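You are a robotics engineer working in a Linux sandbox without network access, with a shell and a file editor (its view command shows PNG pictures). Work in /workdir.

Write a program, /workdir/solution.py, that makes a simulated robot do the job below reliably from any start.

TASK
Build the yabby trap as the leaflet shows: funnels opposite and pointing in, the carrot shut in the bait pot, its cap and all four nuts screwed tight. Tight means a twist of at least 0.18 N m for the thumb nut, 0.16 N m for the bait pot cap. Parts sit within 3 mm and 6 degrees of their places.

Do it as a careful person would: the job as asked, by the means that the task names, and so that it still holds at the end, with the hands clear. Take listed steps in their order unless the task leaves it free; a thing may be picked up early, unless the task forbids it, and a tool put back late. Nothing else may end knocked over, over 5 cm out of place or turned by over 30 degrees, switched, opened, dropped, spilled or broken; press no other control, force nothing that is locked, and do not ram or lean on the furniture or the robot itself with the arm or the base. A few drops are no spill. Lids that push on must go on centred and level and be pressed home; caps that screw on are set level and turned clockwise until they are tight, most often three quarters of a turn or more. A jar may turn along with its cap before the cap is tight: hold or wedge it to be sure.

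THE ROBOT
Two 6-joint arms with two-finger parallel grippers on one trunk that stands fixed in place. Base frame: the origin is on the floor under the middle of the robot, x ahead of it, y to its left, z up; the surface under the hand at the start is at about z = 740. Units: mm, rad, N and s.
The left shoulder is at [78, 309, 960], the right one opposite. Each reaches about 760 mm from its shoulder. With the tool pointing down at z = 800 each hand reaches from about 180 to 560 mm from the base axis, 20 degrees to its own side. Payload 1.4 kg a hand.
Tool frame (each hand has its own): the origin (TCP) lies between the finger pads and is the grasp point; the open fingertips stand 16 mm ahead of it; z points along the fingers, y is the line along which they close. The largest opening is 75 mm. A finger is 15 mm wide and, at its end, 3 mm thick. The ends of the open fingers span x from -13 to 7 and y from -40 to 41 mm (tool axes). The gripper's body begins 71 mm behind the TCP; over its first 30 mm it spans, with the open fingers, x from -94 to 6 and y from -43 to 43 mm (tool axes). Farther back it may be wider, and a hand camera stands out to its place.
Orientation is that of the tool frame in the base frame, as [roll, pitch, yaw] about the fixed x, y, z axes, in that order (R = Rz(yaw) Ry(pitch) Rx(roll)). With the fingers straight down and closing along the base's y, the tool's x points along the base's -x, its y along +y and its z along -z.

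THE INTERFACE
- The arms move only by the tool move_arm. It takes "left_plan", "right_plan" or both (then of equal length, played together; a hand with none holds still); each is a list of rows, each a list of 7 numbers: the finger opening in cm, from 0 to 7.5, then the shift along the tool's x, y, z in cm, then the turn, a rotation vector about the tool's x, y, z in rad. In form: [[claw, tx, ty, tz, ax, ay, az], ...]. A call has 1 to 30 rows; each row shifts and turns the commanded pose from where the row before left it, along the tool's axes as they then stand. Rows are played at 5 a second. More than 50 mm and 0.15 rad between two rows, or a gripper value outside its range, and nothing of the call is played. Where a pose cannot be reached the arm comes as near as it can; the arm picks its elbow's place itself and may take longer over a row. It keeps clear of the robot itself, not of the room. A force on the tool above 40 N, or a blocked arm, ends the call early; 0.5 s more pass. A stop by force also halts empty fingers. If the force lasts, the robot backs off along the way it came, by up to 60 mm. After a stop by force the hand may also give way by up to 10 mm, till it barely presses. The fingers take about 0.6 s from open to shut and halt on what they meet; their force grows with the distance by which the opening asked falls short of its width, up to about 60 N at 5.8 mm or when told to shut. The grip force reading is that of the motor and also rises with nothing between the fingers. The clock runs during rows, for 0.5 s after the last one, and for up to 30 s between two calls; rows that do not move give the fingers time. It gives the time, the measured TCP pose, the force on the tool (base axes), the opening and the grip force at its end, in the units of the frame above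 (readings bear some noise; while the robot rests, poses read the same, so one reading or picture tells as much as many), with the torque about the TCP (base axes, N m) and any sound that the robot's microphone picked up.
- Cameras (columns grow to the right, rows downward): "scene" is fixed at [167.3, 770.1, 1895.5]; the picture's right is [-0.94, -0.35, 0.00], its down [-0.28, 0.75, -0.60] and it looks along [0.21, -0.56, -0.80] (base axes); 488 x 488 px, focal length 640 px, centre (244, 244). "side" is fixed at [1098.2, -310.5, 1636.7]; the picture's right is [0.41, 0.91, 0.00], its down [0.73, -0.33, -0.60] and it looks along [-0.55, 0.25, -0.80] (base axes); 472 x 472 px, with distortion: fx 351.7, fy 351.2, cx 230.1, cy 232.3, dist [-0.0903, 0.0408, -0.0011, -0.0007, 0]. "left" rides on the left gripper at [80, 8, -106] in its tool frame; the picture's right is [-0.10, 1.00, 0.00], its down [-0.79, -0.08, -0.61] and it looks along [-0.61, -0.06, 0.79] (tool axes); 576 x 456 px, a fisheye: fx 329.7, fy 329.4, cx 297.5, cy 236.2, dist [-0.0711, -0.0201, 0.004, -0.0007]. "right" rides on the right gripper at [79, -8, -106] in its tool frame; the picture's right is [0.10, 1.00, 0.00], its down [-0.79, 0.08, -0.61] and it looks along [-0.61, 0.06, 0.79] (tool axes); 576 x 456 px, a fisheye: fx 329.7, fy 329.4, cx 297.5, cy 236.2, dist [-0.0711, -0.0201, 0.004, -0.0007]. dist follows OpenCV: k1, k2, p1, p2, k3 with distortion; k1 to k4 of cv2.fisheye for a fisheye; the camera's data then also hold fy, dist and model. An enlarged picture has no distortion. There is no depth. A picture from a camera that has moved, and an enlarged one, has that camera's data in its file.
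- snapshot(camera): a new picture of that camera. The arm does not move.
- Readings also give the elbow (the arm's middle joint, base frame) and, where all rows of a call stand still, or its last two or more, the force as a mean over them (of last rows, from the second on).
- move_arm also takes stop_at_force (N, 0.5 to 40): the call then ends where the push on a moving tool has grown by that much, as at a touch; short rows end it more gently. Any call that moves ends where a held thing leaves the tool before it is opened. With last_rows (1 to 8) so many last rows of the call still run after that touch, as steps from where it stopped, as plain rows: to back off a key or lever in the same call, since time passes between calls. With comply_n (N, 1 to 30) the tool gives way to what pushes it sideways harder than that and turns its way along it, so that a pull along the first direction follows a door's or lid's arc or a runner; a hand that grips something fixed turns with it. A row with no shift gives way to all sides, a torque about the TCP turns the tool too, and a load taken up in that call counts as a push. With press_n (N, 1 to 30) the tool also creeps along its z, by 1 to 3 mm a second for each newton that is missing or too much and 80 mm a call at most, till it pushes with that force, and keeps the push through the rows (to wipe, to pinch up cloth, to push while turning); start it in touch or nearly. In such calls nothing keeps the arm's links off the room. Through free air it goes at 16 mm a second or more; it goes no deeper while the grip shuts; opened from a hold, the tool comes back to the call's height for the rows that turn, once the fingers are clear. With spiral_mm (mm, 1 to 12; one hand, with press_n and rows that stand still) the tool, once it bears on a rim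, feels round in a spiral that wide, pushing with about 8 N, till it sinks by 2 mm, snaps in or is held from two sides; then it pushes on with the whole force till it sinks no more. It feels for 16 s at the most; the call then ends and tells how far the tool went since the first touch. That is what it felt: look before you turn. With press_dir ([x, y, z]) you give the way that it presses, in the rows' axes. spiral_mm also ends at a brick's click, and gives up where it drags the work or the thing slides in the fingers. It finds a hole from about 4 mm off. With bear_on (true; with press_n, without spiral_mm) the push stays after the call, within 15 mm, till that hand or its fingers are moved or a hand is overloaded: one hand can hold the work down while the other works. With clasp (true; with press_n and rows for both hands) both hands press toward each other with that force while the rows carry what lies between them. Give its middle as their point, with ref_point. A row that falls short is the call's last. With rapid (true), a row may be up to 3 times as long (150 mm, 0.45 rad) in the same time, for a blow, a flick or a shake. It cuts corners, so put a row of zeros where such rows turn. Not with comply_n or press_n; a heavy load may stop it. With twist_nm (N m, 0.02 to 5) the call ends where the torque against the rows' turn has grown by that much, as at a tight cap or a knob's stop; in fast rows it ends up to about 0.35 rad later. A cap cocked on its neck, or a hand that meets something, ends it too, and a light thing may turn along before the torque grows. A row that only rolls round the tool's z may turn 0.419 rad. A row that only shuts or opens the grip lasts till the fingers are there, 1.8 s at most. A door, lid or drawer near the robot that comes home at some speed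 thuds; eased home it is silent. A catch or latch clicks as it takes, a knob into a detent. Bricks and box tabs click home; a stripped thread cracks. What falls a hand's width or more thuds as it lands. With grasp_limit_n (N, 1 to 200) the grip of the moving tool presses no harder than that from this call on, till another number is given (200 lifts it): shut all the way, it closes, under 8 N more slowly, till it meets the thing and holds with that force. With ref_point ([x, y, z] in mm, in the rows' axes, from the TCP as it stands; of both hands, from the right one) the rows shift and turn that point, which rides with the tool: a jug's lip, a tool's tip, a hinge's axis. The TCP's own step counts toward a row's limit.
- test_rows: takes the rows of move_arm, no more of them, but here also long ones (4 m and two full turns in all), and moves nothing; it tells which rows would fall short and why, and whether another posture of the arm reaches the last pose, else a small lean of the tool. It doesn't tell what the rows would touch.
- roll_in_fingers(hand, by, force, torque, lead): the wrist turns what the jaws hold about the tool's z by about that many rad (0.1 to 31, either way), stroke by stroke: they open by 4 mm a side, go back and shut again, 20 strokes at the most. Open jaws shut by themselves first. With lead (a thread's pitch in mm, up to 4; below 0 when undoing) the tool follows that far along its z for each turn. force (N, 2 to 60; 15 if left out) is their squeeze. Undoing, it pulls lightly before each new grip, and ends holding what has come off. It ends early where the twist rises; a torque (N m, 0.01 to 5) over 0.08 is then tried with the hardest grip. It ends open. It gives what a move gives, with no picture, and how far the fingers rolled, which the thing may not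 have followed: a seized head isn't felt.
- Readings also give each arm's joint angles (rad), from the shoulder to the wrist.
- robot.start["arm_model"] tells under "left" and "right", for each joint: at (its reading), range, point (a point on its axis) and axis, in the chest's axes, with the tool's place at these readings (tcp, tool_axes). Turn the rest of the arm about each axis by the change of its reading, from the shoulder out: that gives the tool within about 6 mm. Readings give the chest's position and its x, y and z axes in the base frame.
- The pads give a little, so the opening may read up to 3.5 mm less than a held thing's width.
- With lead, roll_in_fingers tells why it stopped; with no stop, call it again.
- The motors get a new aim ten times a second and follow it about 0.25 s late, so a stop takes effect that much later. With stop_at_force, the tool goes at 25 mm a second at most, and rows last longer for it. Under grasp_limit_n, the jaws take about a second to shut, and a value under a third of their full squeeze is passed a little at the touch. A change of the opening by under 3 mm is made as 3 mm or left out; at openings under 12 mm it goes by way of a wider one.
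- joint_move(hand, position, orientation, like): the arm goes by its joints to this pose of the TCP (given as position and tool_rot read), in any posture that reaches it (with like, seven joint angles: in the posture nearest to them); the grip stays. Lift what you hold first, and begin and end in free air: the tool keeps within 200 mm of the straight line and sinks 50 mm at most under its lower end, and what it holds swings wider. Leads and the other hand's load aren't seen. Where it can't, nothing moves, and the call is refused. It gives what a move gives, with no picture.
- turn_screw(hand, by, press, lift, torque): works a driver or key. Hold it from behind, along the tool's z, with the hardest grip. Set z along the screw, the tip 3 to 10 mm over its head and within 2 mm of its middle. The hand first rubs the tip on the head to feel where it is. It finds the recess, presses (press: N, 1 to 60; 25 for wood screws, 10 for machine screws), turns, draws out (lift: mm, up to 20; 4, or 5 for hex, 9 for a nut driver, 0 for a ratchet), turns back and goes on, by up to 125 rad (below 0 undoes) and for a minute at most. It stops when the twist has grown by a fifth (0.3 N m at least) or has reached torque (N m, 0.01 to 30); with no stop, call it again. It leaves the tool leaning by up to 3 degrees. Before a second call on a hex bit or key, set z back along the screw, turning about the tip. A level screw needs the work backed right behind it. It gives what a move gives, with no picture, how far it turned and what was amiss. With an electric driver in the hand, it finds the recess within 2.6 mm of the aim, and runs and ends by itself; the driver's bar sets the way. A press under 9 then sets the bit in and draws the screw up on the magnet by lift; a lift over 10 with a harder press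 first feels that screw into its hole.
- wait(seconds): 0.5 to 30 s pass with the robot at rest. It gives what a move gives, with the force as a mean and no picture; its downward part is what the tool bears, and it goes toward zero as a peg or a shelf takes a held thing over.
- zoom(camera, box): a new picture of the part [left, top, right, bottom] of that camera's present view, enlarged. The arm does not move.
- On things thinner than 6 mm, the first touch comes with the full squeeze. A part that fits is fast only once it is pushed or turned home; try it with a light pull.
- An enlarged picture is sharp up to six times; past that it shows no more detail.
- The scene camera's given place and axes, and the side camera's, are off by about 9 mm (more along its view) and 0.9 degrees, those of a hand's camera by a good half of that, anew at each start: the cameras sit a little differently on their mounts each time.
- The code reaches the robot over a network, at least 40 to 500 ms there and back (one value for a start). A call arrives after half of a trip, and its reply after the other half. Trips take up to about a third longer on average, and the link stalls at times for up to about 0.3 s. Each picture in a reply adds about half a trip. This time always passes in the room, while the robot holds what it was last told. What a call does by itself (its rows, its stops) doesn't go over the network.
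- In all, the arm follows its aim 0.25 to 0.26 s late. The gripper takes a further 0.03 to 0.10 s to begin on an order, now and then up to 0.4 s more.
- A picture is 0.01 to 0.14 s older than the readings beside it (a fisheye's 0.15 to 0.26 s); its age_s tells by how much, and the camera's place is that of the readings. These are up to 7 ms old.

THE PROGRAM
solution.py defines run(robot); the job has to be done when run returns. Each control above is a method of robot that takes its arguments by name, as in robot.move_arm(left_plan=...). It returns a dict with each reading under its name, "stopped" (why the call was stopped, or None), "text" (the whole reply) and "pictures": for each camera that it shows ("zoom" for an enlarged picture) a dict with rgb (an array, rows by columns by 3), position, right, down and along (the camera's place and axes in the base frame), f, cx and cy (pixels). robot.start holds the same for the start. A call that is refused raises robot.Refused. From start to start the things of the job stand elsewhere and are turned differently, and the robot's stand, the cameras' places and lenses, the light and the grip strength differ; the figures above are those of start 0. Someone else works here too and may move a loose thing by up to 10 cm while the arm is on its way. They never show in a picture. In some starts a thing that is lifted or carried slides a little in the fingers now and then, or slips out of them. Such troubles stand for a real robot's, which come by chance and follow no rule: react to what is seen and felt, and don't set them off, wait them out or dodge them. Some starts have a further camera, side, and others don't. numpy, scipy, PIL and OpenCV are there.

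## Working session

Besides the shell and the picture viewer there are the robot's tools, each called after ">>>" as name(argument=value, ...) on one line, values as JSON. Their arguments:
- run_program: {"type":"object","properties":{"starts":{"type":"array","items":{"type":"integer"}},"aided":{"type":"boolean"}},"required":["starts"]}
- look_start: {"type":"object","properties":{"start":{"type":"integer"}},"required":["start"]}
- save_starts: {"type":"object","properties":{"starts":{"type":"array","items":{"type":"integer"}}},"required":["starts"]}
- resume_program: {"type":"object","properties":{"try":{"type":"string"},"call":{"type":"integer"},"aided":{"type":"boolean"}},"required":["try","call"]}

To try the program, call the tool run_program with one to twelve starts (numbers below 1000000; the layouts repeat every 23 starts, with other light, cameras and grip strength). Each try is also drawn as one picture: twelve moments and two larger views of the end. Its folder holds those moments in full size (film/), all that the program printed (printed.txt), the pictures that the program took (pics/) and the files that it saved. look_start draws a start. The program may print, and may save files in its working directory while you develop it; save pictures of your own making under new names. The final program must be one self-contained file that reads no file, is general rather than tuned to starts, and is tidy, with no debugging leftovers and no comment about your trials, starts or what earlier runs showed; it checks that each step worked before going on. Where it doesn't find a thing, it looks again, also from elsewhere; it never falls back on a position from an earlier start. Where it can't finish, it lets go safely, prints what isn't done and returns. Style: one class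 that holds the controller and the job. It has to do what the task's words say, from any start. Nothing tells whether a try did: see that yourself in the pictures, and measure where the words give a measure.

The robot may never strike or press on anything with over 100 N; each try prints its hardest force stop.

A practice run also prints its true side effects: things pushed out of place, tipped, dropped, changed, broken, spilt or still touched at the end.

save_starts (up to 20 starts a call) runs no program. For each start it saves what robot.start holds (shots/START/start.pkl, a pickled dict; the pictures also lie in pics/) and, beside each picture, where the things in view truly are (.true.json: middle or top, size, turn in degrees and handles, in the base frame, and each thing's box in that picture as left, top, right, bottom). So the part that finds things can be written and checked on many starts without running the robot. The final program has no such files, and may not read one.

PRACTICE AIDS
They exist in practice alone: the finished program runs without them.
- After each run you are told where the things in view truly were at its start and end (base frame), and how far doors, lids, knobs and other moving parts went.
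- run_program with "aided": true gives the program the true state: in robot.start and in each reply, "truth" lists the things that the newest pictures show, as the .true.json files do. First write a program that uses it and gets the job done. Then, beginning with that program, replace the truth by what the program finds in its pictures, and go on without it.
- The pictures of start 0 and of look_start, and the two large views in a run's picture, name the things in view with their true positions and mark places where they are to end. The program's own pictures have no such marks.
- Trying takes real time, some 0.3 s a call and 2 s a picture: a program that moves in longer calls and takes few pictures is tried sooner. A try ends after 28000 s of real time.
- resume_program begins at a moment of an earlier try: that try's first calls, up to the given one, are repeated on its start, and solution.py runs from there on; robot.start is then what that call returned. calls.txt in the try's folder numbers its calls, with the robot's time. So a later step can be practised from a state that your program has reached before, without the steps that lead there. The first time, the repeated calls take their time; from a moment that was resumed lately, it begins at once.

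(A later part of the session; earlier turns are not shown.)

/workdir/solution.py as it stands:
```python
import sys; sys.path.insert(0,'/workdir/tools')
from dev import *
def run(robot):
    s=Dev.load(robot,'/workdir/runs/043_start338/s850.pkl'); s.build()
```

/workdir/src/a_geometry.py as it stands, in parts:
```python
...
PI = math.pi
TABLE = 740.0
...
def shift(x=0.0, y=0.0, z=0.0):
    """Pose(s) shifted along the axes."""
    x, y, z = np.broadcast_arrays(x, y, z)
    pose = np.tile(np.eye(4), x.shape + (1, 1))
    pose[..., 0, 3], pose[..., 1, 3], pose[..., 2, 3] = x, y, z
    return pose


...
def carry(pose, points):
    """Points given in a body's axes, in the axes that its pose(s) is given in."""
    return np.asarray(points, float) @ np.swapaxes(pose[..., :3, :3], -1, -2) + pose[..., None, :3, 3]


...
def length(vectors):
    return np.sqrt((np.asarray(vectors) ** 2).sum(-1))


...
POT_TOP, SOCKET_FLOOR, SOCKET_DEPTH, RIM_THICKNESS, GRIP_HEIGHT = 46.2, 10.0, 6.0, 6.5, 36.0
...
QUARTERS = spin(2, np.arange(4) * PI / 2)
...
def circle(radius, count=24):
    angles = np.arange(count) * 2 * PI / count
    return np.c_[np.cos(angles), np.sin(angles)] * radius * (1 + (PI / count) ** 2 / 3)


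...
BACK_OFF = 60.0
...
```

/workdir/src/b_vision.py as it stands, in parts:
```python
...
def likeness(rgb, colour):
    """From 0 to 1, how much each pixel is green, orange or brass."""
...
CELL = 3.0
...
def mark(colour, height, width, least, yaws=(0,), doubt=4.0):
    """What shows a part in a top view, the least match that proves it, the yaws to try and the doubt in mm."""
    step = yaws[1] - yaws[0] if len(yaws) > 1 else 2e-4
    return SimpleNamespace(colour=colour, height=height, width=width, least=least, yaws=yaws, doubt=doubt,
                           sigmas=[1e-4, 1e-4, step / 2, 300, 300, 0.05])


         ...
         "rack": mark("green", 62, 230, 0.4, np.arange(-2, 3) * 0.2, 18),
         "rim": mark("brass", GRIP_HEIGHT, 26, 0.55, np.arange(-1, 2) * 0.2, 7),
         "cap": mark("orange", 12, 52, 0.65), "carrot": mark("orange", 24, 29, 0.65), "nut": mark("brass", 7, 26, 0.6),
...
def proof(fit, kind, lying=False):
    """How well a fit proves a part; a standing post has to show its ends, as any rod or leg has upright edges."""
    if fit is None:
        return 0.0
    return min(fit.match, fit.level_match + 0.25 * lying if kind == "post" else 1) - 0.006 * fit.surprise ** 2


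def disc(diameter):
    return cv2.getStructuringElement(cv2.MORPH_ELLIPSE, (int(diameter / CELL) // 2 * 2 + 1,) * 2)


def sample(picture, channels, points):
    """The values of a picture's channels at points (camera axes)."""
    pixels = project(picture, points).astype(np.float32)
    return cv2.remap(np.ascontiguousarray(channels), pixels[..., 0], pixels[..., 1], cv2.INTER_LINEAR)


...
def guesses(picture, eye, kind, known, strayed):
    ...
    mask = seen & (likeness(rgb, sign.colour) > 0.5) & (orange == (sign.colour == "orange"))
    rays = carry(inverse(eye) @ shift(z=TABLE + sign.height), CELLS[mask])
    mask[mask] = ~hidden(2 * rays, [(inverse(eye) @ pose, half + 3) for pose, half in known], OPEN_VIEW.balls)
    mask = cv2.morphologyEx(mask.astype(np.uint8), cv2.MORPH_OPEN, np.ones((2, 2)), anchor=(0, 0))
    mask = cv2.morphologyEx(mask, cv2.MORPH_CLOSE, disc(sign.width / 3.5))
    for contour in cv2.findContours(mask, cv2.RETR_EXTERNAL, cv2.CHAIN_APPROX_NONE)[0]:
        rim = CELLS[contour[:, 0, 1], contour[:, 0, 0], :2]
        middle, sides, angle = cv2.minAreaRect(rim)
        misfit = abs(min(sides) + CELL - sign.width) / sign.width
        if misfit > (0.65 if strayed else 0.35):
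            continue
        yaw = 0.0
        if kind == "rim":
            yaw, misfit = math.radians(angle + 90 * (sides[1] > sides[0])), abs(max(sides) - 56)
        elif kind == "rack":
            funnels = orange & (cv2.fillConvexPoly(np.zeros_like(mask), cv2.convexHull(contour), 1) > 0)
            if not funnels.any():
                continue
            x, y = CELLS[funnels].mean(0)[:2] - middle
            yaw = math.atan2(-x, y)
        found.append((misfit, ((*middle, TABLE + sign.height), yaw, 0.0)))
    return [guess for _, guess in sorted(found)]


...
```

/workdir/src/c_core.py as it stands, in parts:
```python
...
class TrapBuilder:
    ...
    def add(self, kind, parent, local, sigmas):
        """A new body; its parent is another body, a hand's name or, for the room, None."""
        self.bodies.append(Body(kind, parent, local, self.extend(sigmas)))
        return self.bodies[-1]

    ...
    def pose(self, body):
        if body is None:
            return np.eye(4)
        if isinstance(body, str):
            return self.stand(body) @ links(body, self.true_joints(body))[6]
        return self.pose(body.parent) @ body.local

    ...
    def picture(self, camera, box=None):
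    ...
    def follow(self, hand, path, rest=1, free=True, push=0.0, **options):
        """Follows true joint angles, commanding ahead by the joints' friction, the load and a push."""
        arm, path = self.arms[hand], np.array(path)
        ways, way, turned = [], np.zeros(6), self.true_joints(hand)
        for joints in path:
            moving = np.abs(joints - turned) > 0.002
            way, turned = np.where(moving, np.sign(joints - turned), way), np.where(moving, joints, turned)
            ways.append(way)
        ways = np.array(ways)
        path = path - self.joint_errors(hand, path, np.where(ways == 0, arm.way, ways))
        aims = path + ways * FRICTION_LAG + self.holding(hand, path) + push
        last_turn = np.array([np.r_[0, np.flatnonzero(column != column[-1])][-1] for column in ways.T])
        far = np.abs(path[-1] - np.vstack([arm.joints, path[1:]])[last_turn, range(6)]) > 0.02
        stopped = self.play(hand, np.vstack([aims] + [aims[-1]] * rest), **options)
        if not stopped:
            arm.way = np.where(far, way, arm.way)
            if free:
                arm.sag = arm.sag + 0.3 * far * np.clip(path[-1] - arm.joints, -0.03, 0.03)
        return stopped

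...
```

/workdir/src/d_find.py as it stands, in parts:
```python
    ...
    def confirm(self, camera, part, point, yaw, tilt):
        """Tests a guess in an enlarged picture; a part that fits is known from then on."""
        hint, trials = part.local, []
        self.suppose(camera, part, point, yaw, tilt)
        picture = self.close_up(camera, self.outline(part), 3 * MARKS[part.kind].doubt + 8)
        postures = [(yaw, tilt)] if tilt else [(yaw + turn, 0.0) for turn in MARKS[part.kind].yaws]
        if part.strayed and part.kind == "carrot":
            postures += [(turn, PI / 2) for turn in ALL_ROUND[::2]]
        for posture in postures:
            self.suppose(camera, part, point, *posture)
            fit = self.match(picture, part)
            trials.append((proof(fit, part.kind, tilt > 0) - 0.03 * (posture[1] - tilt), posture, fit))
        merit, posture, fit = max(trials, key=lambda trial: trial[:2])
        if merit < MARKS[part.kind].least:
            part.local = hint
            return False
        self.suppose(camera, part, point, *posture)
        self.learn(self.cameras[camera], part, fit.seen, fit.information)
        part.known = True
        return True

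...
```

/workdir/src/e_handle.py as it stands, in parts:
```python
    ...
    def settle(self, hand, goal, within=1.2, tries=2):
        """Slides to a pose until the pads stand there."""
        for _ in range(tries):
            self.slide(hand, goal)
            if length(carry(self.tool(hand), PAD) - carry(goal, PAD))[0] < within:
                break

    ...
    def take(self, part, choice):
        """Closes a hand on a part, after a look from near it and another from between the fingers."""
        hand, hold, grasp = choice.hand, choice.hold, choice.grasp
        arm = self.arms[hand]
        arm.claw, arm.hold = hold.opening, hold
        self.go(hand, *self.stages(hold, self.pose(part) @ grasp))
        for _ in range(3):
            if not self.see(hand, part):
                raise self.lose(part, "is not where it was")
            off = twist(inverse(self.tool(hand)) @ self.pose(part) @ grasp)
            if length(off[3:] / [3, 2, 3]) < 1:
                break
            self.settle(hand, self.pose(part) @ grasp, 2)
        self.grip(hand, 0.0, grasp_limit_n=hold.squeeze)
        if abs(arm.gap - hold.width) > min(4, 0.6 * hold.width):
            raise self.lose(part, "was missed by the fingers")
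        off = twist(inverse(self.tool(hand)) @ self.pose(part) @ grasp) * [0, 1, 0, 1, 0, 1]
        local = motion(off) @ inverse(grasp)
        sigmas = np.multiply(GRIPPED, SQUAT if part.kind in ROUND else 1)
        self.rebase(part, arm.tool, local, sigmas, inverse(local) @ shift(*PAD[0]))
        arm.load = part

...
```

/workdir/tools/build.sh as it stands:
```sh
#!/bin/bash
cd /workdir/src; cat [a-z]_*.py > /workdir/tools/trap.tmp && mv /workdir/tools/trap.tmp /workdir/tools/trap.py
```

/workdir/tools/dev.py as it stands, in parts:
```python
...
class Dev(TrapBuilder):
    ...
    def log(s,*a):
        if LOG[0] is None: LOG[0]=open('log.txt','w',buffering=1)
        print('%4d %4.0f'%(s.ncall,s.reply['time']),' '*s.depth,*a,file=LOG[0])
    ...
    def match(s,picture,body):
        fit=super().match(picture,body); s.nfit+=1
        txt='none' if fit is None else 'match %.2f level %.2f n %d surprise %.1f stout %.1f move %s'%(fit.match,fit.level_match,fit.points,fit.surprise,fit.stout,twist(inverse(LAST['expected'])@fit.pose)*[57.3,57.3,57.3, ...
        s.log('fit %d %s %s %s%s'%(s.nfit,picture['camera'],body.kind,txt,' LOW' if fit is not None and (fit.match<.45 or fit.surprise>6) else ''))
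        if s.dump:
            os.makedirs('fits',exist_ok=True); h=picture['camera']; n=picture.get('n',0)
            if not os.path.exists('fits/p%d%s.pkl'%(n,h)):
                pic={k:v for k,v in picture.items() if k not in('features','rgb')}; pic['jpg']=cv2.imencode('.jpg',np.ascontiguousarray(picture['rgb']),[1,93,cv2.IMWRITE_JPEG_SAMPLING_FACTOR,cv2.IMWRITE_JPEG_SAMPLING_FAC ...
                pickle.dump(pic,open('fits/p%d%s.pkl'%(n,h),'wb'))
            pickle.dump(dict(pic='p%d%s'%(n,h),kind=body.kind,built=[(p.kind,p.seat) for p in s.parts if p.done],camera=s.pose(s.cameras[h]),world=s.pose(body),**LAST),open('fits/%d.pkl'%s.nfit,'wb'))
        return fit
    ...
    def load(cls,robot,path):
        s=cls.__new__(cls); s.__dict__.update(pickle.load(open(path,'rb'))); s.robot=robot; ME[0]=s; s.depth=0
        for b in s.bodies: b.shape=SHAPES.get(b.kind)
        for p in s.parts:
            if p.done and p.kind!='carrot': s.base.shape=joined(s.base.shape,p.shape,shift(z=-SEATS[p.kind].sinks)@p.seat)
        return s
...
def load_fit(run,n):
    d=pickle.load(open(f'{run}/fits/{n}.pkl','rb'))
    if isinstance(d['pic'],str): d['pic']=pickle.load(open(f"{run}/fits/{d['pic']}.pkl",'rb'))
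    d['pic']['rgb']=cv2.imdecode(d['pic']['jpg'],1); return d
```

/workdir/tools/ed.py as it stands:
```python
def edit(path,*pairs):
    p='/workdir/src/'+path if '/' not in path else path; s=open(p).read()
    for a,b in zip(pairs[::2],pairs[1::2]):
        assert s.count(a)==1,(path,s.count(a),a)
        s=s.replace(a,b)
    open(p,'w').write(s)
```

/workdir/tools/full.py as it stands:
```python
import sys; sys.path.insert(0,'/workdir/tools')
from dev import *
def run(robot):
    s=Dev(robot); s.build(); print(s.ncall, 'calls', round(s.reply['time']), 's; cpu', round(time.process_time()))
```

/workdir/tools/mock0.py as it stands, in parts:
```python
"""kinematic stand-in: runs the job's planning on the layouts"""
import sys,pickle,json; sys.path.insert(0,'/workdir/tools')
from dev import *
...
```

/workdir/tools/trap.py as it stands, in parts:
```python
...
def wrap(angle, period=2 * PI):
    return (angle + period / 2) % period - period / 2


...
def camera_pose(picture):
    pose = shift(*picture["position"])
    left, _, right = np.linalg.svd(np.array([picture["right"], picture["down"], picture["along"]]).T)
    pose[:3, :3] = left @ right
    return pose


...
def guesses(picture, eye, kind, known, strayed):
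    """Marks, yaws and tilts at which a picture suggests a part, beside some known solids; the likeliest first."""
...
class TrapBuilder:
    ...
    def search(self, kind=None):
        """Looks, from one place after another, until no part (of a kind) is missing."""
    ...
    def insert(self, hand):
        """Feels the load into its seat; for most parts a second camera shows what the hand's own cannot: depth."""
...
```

```bash
cd /workdir; cat > /tmp/e1.py <<'E'
import sys; sys.path.insert(0,'/workdir/tools')
from ed import edit
edit('src/b_vision.py',
'''         "rim": mark("brass", GRIP_HEIGHT, 26, 0.55, np.arange(-1, 2) * 0.2, 7),''',
'''         "rim": mark("brass", GRIP_HEIGHT, 26, 0.55, np.add.outer([0, PI / 2], [-0.2, 0, 0.2]).ravel(), 7),''',
'''def disc(diameter):''',
'''def handle_shows(picture, rim):
    """Whether the yellow grip runs along the x axis of a rim at a pose (camera axes), and not across it."""
    ends = np.array([(x, y, GRIP_HEIGHT + z) for x in (-23, 23) for y, z in circle(9)])
    along, across = likeness(sample(picture, picture["rgb"], carry(rim @ QUARTERS[:2], ends)), "brass").mean(1)
    return along > max(0.6, across + 0.15)


def disc(diameter):''',
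'''        misfit = abs(min(sides) + CELL - sign.width) / sign.width
        if misfit > (0.65 if strayed else 0.35):
            continue
        yaw = 0.0
        if kind == "rim":
            yaw, misfit = math.radians(angle + 90 * (sides[1] > sides[0])), abs(max(sides) - 56)
        elif kind == "rack":
''',
'''        misfit, yaw = abs(min(sides) + CELL - sign.width) / sign.width, 0.0
        if kind == "rim":
            # Seen from aside, the lying grip is drawn out along the line of sight.
            stretch = math.dist((*middle, TABLE + sign.height), eye[:3, 3]) / (eye[2, 3] - TABLE - sign.height)
            size = np.sort(sides) + CELL
            misfit = length(size / size.clip([26, 56], np.multiply([26, 62], stretch)) - 1)
            yaw = math.radians(angle)
        if misfit > (0.65 if strayed and kind != "rim" else 0.35):
            continue
        if kind == "rack":
''')
edit('src/d_find.py',
'''            trials.append((proof(fit, part.kind, tilt > 0) - 0.03 * (posture[1] - tilt), posture, fit))''',
'''            if part.kind == "rim" and fit is not None and not handle_shows(picture, fit.pose):
                fit = None
            trials.append((proof(fit, part.kind, tilt > 0) - 0.03 * (posture[1] - tilt), posture, fit))''')
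edit('src/c_core.py',
'''arm.sag = arm.sag + 0.3 * far * np.clip(path[-1] - arm.joints, -0.03, 0.03)''',
'''arm.sag = np.clip(arm.sag + 0.3 * far * np.clip(path[-1] - arm.joints, -0.03, 0.03), -0.013, 0.013)''')
edit('src/e_handle.py',
'''                break
            self.settle(hand, self.pose(part) @ grasp, 2)
''',
'''                break
            if off[5] > BACK_OFF / 2 and abs(off[4]) > 6:
                self.settle(hand, self.pose(part) @ grasp @ shift(z=-off[5]), 2)
            self.settle(hand, self.pose(part) @ grasp, 2)
''')
E
python3 /tmp/e1.py; tools/build.sh; grep -n "^QUARTERS\|^def carry\|^def circle" -A4 src/a_geometry.py; cat tools/mock0.py | head -70; cat tools/mockall.sh
```

```text
71:def carry(pose, points):
72-    """Points given in a body's axes, in the axes that its pose(s) is given in."""
73-    return np.asarray(points, float) @ np.swapaxes(pose[..., :3, :3], -1, -2) + pose[..., None, :3, 3]
74-
75-
--
231:def carry_balls(pose, balls):
232-    centres = carry(pose, balls[..., :3])
233-    return np.concatenate([centres, np.broadcast_to(balls[..., 3:], centres.shape[:-1] + (1,))], -1)
234-
235-
--
247:QUARTERS = spin(2, np.arange(4) * PI / 2)
248-CORNERS = QUARTERS @ shift(ROD_SPAN, ROD_SPAN)
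249-SLOTS = QUARTERS @ shift(0, -ROD_SPAN, 16)
250-RACK_SLOTS = shift(0, np.array([-79.0, -25.0, 29.0, 83.0]), 8) @ spin(0, 0.04)
251-
--
263:def circle(radius, count=24):
264-    angles = np.arange(count) * 2 * PI / count
265-    return np.c_[np.cos(angles), np.sin(angles)] * radius * (1 + (PI / count) ** 2 / 3)
266-
267-
"""kinematic stand-in: runs the job's planning on the layouts"""
import sys,pickle,json; sys.path.insert(0,'/workdir/tools')
from dev import *
def truth_of(n):
    T=[]
    for c in ('scene','side','left','right'):
        try:
            for t in json.load(open(f'/workdir/shots/{n}/pics/000_{c}.true.json'))['things']:
                if not any(u['name']==t['name'] and u['centre']==t['centre'] for u in T): T.append(t)
        except FileNotFoundError: pass
    return T
class Mock:
    class Refused(Exception): pass
    def __init__(s,n):
        s.n=n; s.start=pickle.load(open(f'/workdir/shots/{n}/start.pkl','rb'))
        s.start['truth']=truth_of(n); s.r=dict(s.start); s.P={}; s.strokes=0
        for h in SIDE:
            r,p,y=s.r[h+'_tool_rot']; s.P[h]=shift(*s.r[h+'_position'])@spin(2,y)@spin(1,p)@spin(0,r)
        s.mount={h:inverse(s.P[h])@camera_pose(s.start['pictures'][h]) for h in SIDE}; s.r['text']=''
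    def rep(s):
        for h in SIDE:
            a=s.P[h]; s.r[h+'_position']=a[:3,3].tolist(); s.r[h+'_tool_rot']=[math.atan2(a[2,1],a[2,2]),-math.asin(a[2,0]),heading(a)]
        s.r['stopped']=None; return dict(s.r)
    def move_arm(s,left_plan=None,right_plan=None,**k):
        for h,pl in (('left',left_plan),('right',right_plan)):
            for r in pl or []:
                m=3 if k.get('rapid') else 1
                assert length(r[1:4])<5*m and length(r[4:])<.15*m and 0<=r[0]<=7.5,r
                s.P[h]=s.P[h]@motion(np.r_[r[4:],np.array(r[1:4])*10]); s.r[h+'_finger_gap']=r[0]*10 or ME[0].arms[h].hold.width; s.r['time']+=.2
        s.r['time']+=.5; r=s.rep()
        if 'twist_nm' in k:
            s.strokes+=1
            if s.strokes%3==0: r['stopped']='twist'
        return r
    def joint_move(s,hand,position,orientation,**k):
        s.P[hand]=shift(*position)@spin(2,orientation[2])@spin(1,orientation[1])@spin(0,orientation[0]); return s.rep()
    def wait(s,**k): return s.rep()
    def snapshot(s,camera):
        p=dict(s.start['pictures'].get(camera,s.start['pictures']['scene']))
        if camera in SIDE:
            C=s.P[camera]@s.mount[camera]; p.update(position=C[:3,3],right=C[:3,0],down=C[:3,1],along=C[:3,2])
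        return dict(pictures={camera:p})
    def zoom(s,camera,box): return dict(pictures=dict(zoom=s.snapshot(camera)['pictures'][camera]))
trap.FRICTION_LAG[:]=0
class M(Dev):
    dump=False; saving=False; jitter=0
    def measure(s,picture,body,least=.45): return True
    def recheck(s): pass
    def track(s,*a): return True
    def stands_twist(s,hand,t): return True
    def height_over_seat(s,part): return 0
    def lower(s,hand,goal): s.slide(hand,s.holding_at(hand,goal))
    def wiggle(s,hand,goal,radius,swing=0,harder=0,turn=0,**k):
        if turn: s.turn(hand,goal,inverse(s.arms[hand].load.local),(0,turn)); return
        s.slide(hand,s.holding_at(hand,shift(z=0 if harder or s.arms[hand].load.kind=='cap' else -8)@goal)); return s.misses(s.arms[hand].load,goal)
    def holding(s,hand,joints): return np.zeros(6)
    def follow(s,hand,path,*a,**k):
        if not k.get('free',True) and (s.arms[hand].load is None or s.arms[hand].load.seat is None or s.arms[hand].load.kind=='cap'): k['push']=0
        m=np.minimum(np.array(path)-LOWEST,HIGHEST-np.array(path)).min()
        if m<-.02: s.log('LIMIT %.2f'%m); print('  limit %.2f'%m,[f.name for f in traceback.extract_stack()[-7:-1] if f.name!='method'])
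        return super().follow(hand,path,*a,**k)
    def survey(s):
        T=s.robot.start['truth']; w=[t for t in T if t['name']=='mesh wall']; f=[t for t in T if t['name']=='funnel wall']
        yaw=np.radians(w[0]['yaw']); w.sort(key=lambda t:-length(np.subtract(t['centre'],f[0]['centre'])))
        s.rebase(s.rack,None,on_table(*w[0]['centre'][:2],yaw)@shift(0,81),np.ones(6)*1e-3); s.rack.known=True; s.fill_rack()
        p=dict(s.robot.start['pictures']['scene']); s.views=[(p,camera_pose(p))]; s.find_leaflet()
        for t in T:
            k=KIND.get(t['name'])
            if k is None or 'wall' in k: continue
            p=s.missing(k)[0]; yaw=np.radians(t['yaw']); yaw=wrap(yaw,PI/2) if k=='base' else yaw
#!/bin/bash
cd /workdir; tools/build.sh; export OMP_NUM_THREADS=1 OPENBLAS_NUM_THREADS=1
python3 tools/mock0.py 0 1 2 3 4 5 6 7 8 9 10 > /tmp/ma.txt 2>&1 &  python3 tools/mock0.py 11 12 13 14 15 16 17 18 19 20 21 22 > /tmp/mb.txt 2>&1; wait
cat /tmp/ma.txt /tmp/mb.txt | uniq | grep -v "hand_over funnel.*P(200 30\|trap is built\|draw_rim" | sed 's/ 740 y/ y/; s/ t0)//; s/set_aside//; s/ -> P(/>/; s/calls.*//' | tr -s ' \n' ' ' | sed 's/LAYOUT/\n/g'
```

```bash
cd /workdir; cat > /tmp/r3.py <<'E'
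import sys,re,glob,json; sys.path.insert(0,'/workdir/tools')
from dev import *
def vals(picture,rim):
    ends = np.array([(x, y, GRIP_HEIGHT + z) for x in (-23, 23) for y, z in circle(9)])
    return likeness(sample(picture, picture["rgb"], carry(rim @ QUARTERS[:2], ends)), "brass").mean(1)
for f in sorted(glob.glob('runs/04[123]_start*/log.txt')):
    L=open(f).read().split('\n'); out=[]
    for i,l in enumerate(L):
        if '> confirm' in l and ' rim@' in l:
            m=re.search(r'fit (\d+) (\w+) rim match ([\d.]+)',L[i+2])
            if m and float(m[3])>0.55:
                try: d=load_fit(f[:-8],int(m[1]))
                except FileNotFoundError: continue
                out.append('%s %s %s'%(m[2],m[3],np.round(vals(d['pic'],d['fit'].pose),2).tolist()))
    print(f[5:17],out)
for n in range(26):
    st=pickle.load(open(f'shots/{n}/start.pkl','rb')); out=[]
    for c,p in st['pictures'].items():
        T=[t for t in json.load(open(f'shots/{n}/pics/000_{c}.true.json'))['things'] if t['name']=='top rim']
        if not T: continue
        g=guesses(p,camera_pose(p),'rim',[],False)
        k=[i for i,x in enumerate(g) if length(np.subtract(x[0][:2],T[0]['centre'][:2]))<45]
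        out.append((c,k,len(g),[round(wrap(g[i][1]-np.radians(T[0]['yaw']),PI/2),2) for i in k]))
    print(n,out)
E
python3 /tmp/r3.py 2>&1 | sed 's/np.float64//g'
```

```text
041_start327 ['side 0.99 [1.0, 0.0]']
041_start328 ['scene 0.99 [1.0, 0.0]']
041_start329 ['scene 0.99 [1.0, 0.009999999776482582]']
041_start330 ['scene 0.84 [1.0, 0.0]']
041_start331 ['scene 1.00 [1.0, 0.0]', 'right 0.58 [0.0, 0.1899999976158142]']
041_start345 ['right 0.98 [0.9399999976158142, 0.0]']
041_start346 ['side 1.00 [1.0, 0.0]']
041_start348 ['right 0.99 [0.9800000190734863, 0.019999999552965164]']
041_start349 ['right 0.90 [0.6600000262260437, 0.0]']
041_start362 ['scene 0.97 [0.949999988079071, 0.0]']
041_start363 ['scene 0.98 [0.75, 0.0]']
041_start367 ['side 0.99 [1.0, 0.0]']
042_start299 ['right 0.97 [0.7300000190734863, 0.0]']
042_start300 ['scene 0.99 [1.0, 0.0]']
042_start301 ['right 0.94 [0.9300000071525574, 0.0]']
042_start303 ['right 0.94 [0.949999988079071, 0.0]']
042_start305 ['scene 0.99 [0.8600000143051147, 0.0]']
042_start307 ['scene 0.97 [1.0, 0.0]']
042_start310 ['scene 0.99 [0.5, 0.14000000059604645]']
042_start311 ['scene 0.98 [0.9900000095367432, 0.009999999776482582]']
043_start332 ['right 0.98 [0.9399999976158142, 0.0]']
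043_start333 ['scene 0.99 [1.0, 0.0]']
043_start334 ['side 0.98 [0.10000000149011612, 1.0]', 'scene 0.99 [0.8500000238418579, 0.2800000011920929]', 'scene 0.99 [1.0, 0.23999999463558197]']
043_start335 ['right 0.94 [0.9399999976158142, 0.0]']
043_start336 ['scene 0.87 [0.8799999952316284, 0.009999999776482582]']
043_start337 ['scene 0.99 [1.0, 0.0]']
043_start338 ['right 0.97 [0.9399999976158142, 0.0]']
043_start339 ['right 0.83 [1.0, 0.44999998807907104]']
043_start340 ['scene 0.99 [1.0, 0.009999999776482582]']
043_start341 ['right 0.92 [0.9399999976158142, 0.0]']
043_start342 ['scene 0.99 [1.0, 0.0]']
043_start343 ['scene 0.99 [1.0, 0.0]']
0 [('scene', [0], 1, [(0.02)]), ('right', [], 2, []), ('left', [], 1, []), ('side', [0], 1, [(0.02)])]
1 [('scene', [0], 1, [(0.01)]), ('right', [0], 1, [(-0.16)]), ('left', [], 1, []), ('side', [], 0, [])]
2 [('scene', [1], 3, [(-0.03)]), ('right', [], 2, []), ('left', [], 1, []), ('side', [0], 1, [(-0.03)])]
3 [('scene', [0], 1, [(0.02)]), ('right', [], 0, []), ('left', [], 1, []), ('side', [0], 4, [(0.02)])]
4 [('scene', [], 1, []), ('right', [], 0, []), ('left', [0], 1, [(0.47)]), ('side', [1], 2, [(-0.03)])]
5 [('scene', [0], 3, [(-0.01)]), ('right', [1], 2, [(-0.01)]), ('left', [0], 1, [(0.66)]), ('side', [0], 2, [(-0.01)])]
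6 [('scene', [0], 3, [(0.12)]), ('right', [], 4, []), ('left', [], 2, []), ('side', [1], 2, [(0.02)])]
7 [('scene', [0], 1, [(-0.02)]), ('right', [], 0, []), ('left', [], 1, []), ('side', [0], 1, [(-0.02)])]
8 [('scene', [0], 3, [(0.1)]), ('right', [4], 5, [(-0.09)]), ('left', [], 1, []), ('side', [0], 2, [(0.01)])]
9 [('scene', [0], 3, [(-0.03)]), ('right', [9], 12, [(-0.23)]), ('left', [], 1, []), ('side', [0], 3, [(0.05)])]
10 [('scene', [0], 1, [(0.02)]), ('right', [], 2, []), ('left', [], 1, []), ('side', [1], 2, [(0.02)])]
11 [('scene', [0], 1, [(0.05)]), ('right', [], 0, []), ('left', [], 1, []), ('side', [0], 1, [(0.05)])]
12 [('scene', [], 1, []), ('right', [2], 7, [(-0.05)]), ('left', [], 1, []), ('side', [0], 1, [(-0.05)])]
13 [('scene', [1], 6, [(0.0)]), ('right', [], 3, []), ('left', [0], 5, [(0.47)]), ('side', [0], 1, [(-0.09)])]
14 [('scene', [0], 2, [(0.06)]), ('right', [2], 5, [(-0.03)]), ('left', [], 1, []), ('side', [0], 1, [(-0.03)])]
15 [('scene', [0], 2, [(0.0)]), ('right', [], 1, []), ('left', [], 1, []), ('side', [0], 1, [(0.04)])]
16 [('scene', [0], 1, [(0.0)]), ('right', [0], 2, [(0.0)]), ('left', [0], 1, [(0.0)]), ('side', [0], 2, [(0.0)])]
17 [('scene', [1], 7, [(0.04)]), ('right', [], 3, []), ('left', [0], 1, [(0.32)]), ('side', [1], 4, [(-0.03)])]
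18 [('scene', [0], 4, [(0.0)]), ('right', [], 5, []), ('left', [], 4, []), ('side', [2], 6, [(0.0)])]
19 [('scene', [0], 1, [(0.09)]), ('right', [5], 6, [(0.09)]), ('left', [], 1, []), ('side', [0], 2, [(0.09)])]
20 [('scene', [1], 3, [(0.09)]), ('right', [], 3, []), ('left', [0], 2, [(0.68)]), ('side', [0], 1, [(0.09)])]
21 [('scene', [1], 2, [(0.05)]), ('right', [], 8, []), ('left', [], 1, []), ('side', [0], 2, [(0.05)])]
22 [('scene', [0], 3, [(0.25)]), ('right', [0], 1, [(-0.41)]), ('left', [], 0, []), ('side', [0], 2, [(0.05)])]
23 [('scene', [0], 1, [(0.02)]), ('right', [], 5, []), ('left', [], 2, []), ('side', [4], 8, [(0.02)])]
24 [('scene', [0], 3, [(0.02)]), ('right', [1], 2, [(0.02)]), ('left', [], 2, []), ('side', [0], 2, [(-0.16)])]
25 [('scene', [0], 3, [(0.01)]), ('right', [3], 5, [(0.1)]), ('left', [], 1, []), ('side', [1], 3, [(0.01)])]
```

```bash
cd /workdir; sed -i 's/return along > max(0.6, across + 0.15)/return along > max(0.45, across + 0.25)/' src/b_vision.py; tools/build.sh; timeout 560 tools/mockall.sh > /tmp/mockall3.out 2>&1; diff <(cut -c1-150 /tmp/mockall2.out) <(cut -c1-150 /tmp/mockall3.out) | head -20; grep -c . /tmp/mockall3.out; grep -i "stopped\|error\|setback" /tmp/mockall3.out | cut -c1-300; cp tools/full.py solution.py
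```

```text
2,23c2,23
<  0 nut@361,4>320 220 y-110 haul base@588,-44>325 -18 y0 
<  1 cap@382,-145>360 -300 y-89 nut@329,-18>300 280 y94 nut@318,119>280 380 y136 haul base@571,102>315 36 y-0 
<  2 nut@368,-115>380 -400 y61 haul base@610,52>325 6 y0 
<  3 nut@320,-119>320 -240 y-8 nut@314,-5>320 -360 y-151 nut@506,-56>420 -400 y171 haul base@423,211>325 0 y-0 cap@650,-304>440 -280 y-18 
<  4 nut@343,-131>300 -280 y-52 haul base@606,-49>310 -30 y0 post@670,317>420 420 y-65 post@419,419>280 200 y-111 nut@478,-237>380 -360 y-131 haul rim@7
<  5 nut@354,-55>420 -240 y-68 nut@420,-136>400 -340 y-9 haul base@602,49>325 -0 y0 
<  6 nut@334,-155>300 -240 y-25 nut@417,-84>420 -220 y80 haul base@583,15>325 -0 y0 
<  7 nut@420,-177>420 -220 y1 nut@379,56>300 260 y-157 haul base@573,49>325 6 y-0 
<  8 cap@329,-63>280 -420 y38 nut@405,-93>420 -220 y-32 haul base@570,112>325 0 y-0 
<  9 rim@594,-134>560 -300 y92 nut@277,-70>280 -420 y70 nut@338,207>280 400 y92 nut@361,-115>260 -240 y-95 haul base@500,213>325 0 y-0 
<  10 carrot@289,-198>300 -260 y-28 nut@365,7>300 240 y-44 haul base@573,-42>325 -6 y0 
<  11 cap@456,-192>420 -320 y14 nut@436,88>280 300 y17 nut@406,-118>300 -420 y74 nut@370,-7>280 -220 y-161 haul base@638,105>325 0 y0 
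<  12 nut@334,70>300 260 y180 nut@382,-42>320 -320 y-102 haul base@595,47>330 18 y-2 
<  13 nut@455,-197>420 -260 y160 haul base@625,-40>325 -18 y0 nut@608,-228>360 -360 y-115 nut@529,-419>400 -460 y90 haul rim@787,-336>627 -336 y-175 
<  14 carrot@462,-173>440 -260 y79 nut@330,79>280 240 y-112 nut@330,-112>320 -240 y32 haul base@598,34>325 0 y-0 
<  15 nut@372,76>280 240 y-34 nut@333,3>300 -260 y1 haul base@577,19>325 0 y0 
<  16 cap@370,-159>360 -260 y-85 nut@334,80>300 260 y33 nut@418,-22>440 -360 y-22 haul base@623,-22>325 -0 y0 
<  17 nut@396,50>340 260 y177 nut@442,-32>440 -240 y144 haul base@623,7>325 -0 y0 
<  18 nut@382,121>300 260 y114 nut@469,-167>440 -220 y135 haul base@574,14>325 -0 y0 
23
 0 nut@361,4>320 220 y-110 haul base@588,-44>325 -18 y0 Setback: the cap does not get tight. Setback: the right arm found no way. Stopped because the right arm found no way. Not done: rim, cap, nut, nut, nut, nut, post, post, post, post, mesh wall, mesh wall, funnel wall, funnel wall. 
 1 cap@382,-145>360 -300 y-89 nut@329,-18>300 280 y94 nut@318,119>280 380 y136 haul base@571,102>315 36 y-0 Setback: the cap does not get tight. Setback: the right arm found no way. Stopped because the right arm found no way. Not done: rim, cap, nut, nut, nut, nut, post, post, post, post, mesh wall,
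 2 nut@368,-115>380 -400 y61 haul base@610,52>325 6 y0 Setback: the cap does not get tight. Setback: the right arm found no way. Stopped because the right arm found no way. Not done: rim, cap, nut, nut, nut, nut, post, post, post, post, mesh wall, mesh wall, funnel wall, funnel wall. 
 3 nut@320,-119>320 -240 y-8 nut@314,-5>320 -360 y-151 nut@506,-56>420 -400 y171 haul base@423,211>325 0 y-0 cap@650,-304>440 -280 y-18 Setback: the cap does not get tight. Setback: the right arm found no way. Stopped because the right arm found no way. Not done: rim, cap, nut, nut, nut, nut, post, 
 4 nut@343,-131>300 -280 y-52 haul base@606,-49>310 -30 y0 Setback: the cap does not get tight. Setback: the right arm found no way. Stopped because the right arm found no way. Not done: rim, cap, nut, nut, nut, nut, post, post, post, post, mesh wall, mesh wall, funnel wall, funnel wall. 
 5 nut@354,-55>420 -240 y-68 nut@420,-136>400 -340 y-9 haul base@602,49>325 -0 y0 Setback: the cap does not get tight. Setback: the right arm found no way. Stopped because the right arm found no way. Not done: rim, cap, nut, nut, nut, nut, post, post, post, post, mesh wall, mesh wall, funnel wall, f
 6 nut@334,-155>300 -240 y-25 nut@417,-84>420 -220 y80 haul base@583,15>325 -0 y0 Setback: the cap does not get tight. Setback: the right arm found no way. Stopped because the right arm found no way. Not done: rim, cap, nut, nut, nut, nut, post, post, post, post, mesh wall, mesh wall, funnel wall, f
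 7 nut@420,-177>420 -220 y1 nut@379,56>300 260 y-157 haul base@573,49>325 6 y-0 Setback: the cap does not get tight. Setback: the right arm found no way. Stopped because the right arm found no way. Not done: rim, cap, nut, nut, nut, nut, post, post, post, post, mesh wall, mesh wall, funnel wall, fun
 8 cap@329,-63>280 -420 y38 nut@405,-93>420 -220 y-32 haul base@570,112>325 0 y-0 Setback: the cap does not get tight. Setback: the right arm found no way. Stopped because the right arm found no way. Not done: rim, cap, nut, nut, nut, nut, post, post, post, post, mesh wall, mesh wall, funnel wall, f
 9 rim@594,-134>560 -300 y92 nut@277,-70>280 -420 y70 nut@338,207>280 400 y92 nut@361,-115>260 -240 y-95 haul base@500,213>325 0 y-0 Setback: the cap does not get tight. Setback: the right arm found no way. Stopped because the right arm found no way. Not done: rim, cap, nut, nut, nut, nut, post, pos
 10 carrot@289,-198>300 -260 y-28 nut@365,7>300 240 y-44 haul base@573,-42>325 -6 y0 Setback: the cap does not get tight. Setback: the right arm found no way. Stopped because the right arm found no way. Not done: rim, cap, nut, nut, nut, nut, post, post, post, post, mesh wall, mesh wall, funnel wall
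 11 cap@456,-192>420 -320 y14 nut@436,88>280 300 y17 nut@406,-118>300 -420 y74 nut@370,-7>280 -220 y-161 haul base@638,105>325 0 y0 Setback: the cap does not get tight. Setback: the right arm found no way. Stopped because the right arm found no way. Not done: rim, cap, nut, nut, nut, nut, post, post
 12 nut@334,70>300 260 y180 nut@382,-42>320 -320 y-102 haul base@595,47>330 18 y-2 Setback: the cap does not get tight. Setback: the right arm found no way. Stopped because the right arm found no way. Not done: rim, cap, nut, nut, nut, nut, post, post, post, post, mesh wall, mesh wall, funnel wall, 
 13 nut@455,-197>420 -260 y160 haul base@625,-40>325 -18 y0 Setback: the cap does not get tight. Setback: the right arm found no way. Stopped because the right arm found no way. Not done: rim, cap, nut, nut, nut, nut, post, post, post, post, mesh wall, mesh wall, funnel wall, funnel wall. 
 14 carrot@462,-173>440 -260 y79 nut@330,79>280 240 y-112 nut@330,-112>320 -240 y32 haul base@598,34>325 0 y-0 Setback: the cap does not get tight. Setback: the right arm found no way. Stopped because the right arm found no way. Not done: rim, cap, nut, nut, nut, nut, post, post, post, post, mesh wa
 15 nut@372,76>280 240 y-34 nut@333,3>300 -260 y1 haul base@577,19>325 0 y0 Setback: the cap does not get tight. Setback: the right arm found no way. Stopped because the right arm found no way. Not done: rim, cap, nut, nut, nut, nut, post, post, post, post, mesh wall, mesh wall, funnel wall, funnel 
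 16 cap@370,-159>360 -260 y-85 nut@334,80>300 260 y33 nut@418,-22>440 -360 y-22 haul base@623,-22>325 -0 y0 Setback: the cap does not get tight. Setback: the right arm found no way. Stopped because the right arm found no way. Not done: rim, cap, nut, nut, nut, nut, post, post, post, post, mesh wall,
 17 nut@396,50>340 260 y177 nut@442,-32>440 -240 y144 haul base@623,7>325 -0 y0 Setback: the cap does not get tight. Setback: the right arm found no way. Stopped because the right arm found no way. Not done: rim, cap, nut, nut, nut, nut, post, post, post, post, mesh wall, mesh wall, funnel wall, fun
 18 nut@382,121>300 260 y114 nut@469,-167>440 -220 y135 haul base@574,14>325 -0 y0 Setback: the cap does not get tight. Setback: the right arm found no way. Stopped because the right arm found no way. Not done: rim, cap, nut, nut, nut, nut, post, post, post, post, mesh wall, mesh wall, funnel wall, 
 19 cap@497,-134>400 -240 y7 haul base@301,7>325 -6 y-0 Setback: the cap does not get tight. Setback: the right arm found no way. Stopped because the right arm found no way. Not done: rim, cap, nut, nut, nut, nut, post, post, post, post, mesh wall, mesh wall, funnel wall, funnel wall. 
 20 nut@351,115>320 260 y-77 nut@374,-53>300 -260 y-100 haul base@571,62>325 0 y0 Setback: the cap does not get tight. Setback: the right arm found no way. Stopped because the right arm found no way. Not done: rim, cap, nut, nut, nut, nut, post, post, post, post, mesh wall, mesh wall, funnel wall, f
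 21 cap@410,-21>300 280 y115 nut@380,-143>280 -240 y-170 nut@300,-89>280 -400 y-40 haul base@620,104>325 6 y-0 Setback: the cap does not get tight. Setback: the left arm found no way. Stopped because the left arm found no way. Not done: rim, cap, nut, nut, nut, nut, post, post, post, post, mesh wall
 22 rim@592,165>700 180 y-25 carrot@391,-82>480 -220 y47 nut@279,213>40 660 y-33 nut@273,121>560 -300 y26 nut@476,44>560 -140 y5 nut@247,161>360 660 y-178 haul base@411,402>330 18 y-2 cap@665,-51>360 280 y126 Setback: the cap does not get tight. Setback: the left arm found no way. Stopped because th
```

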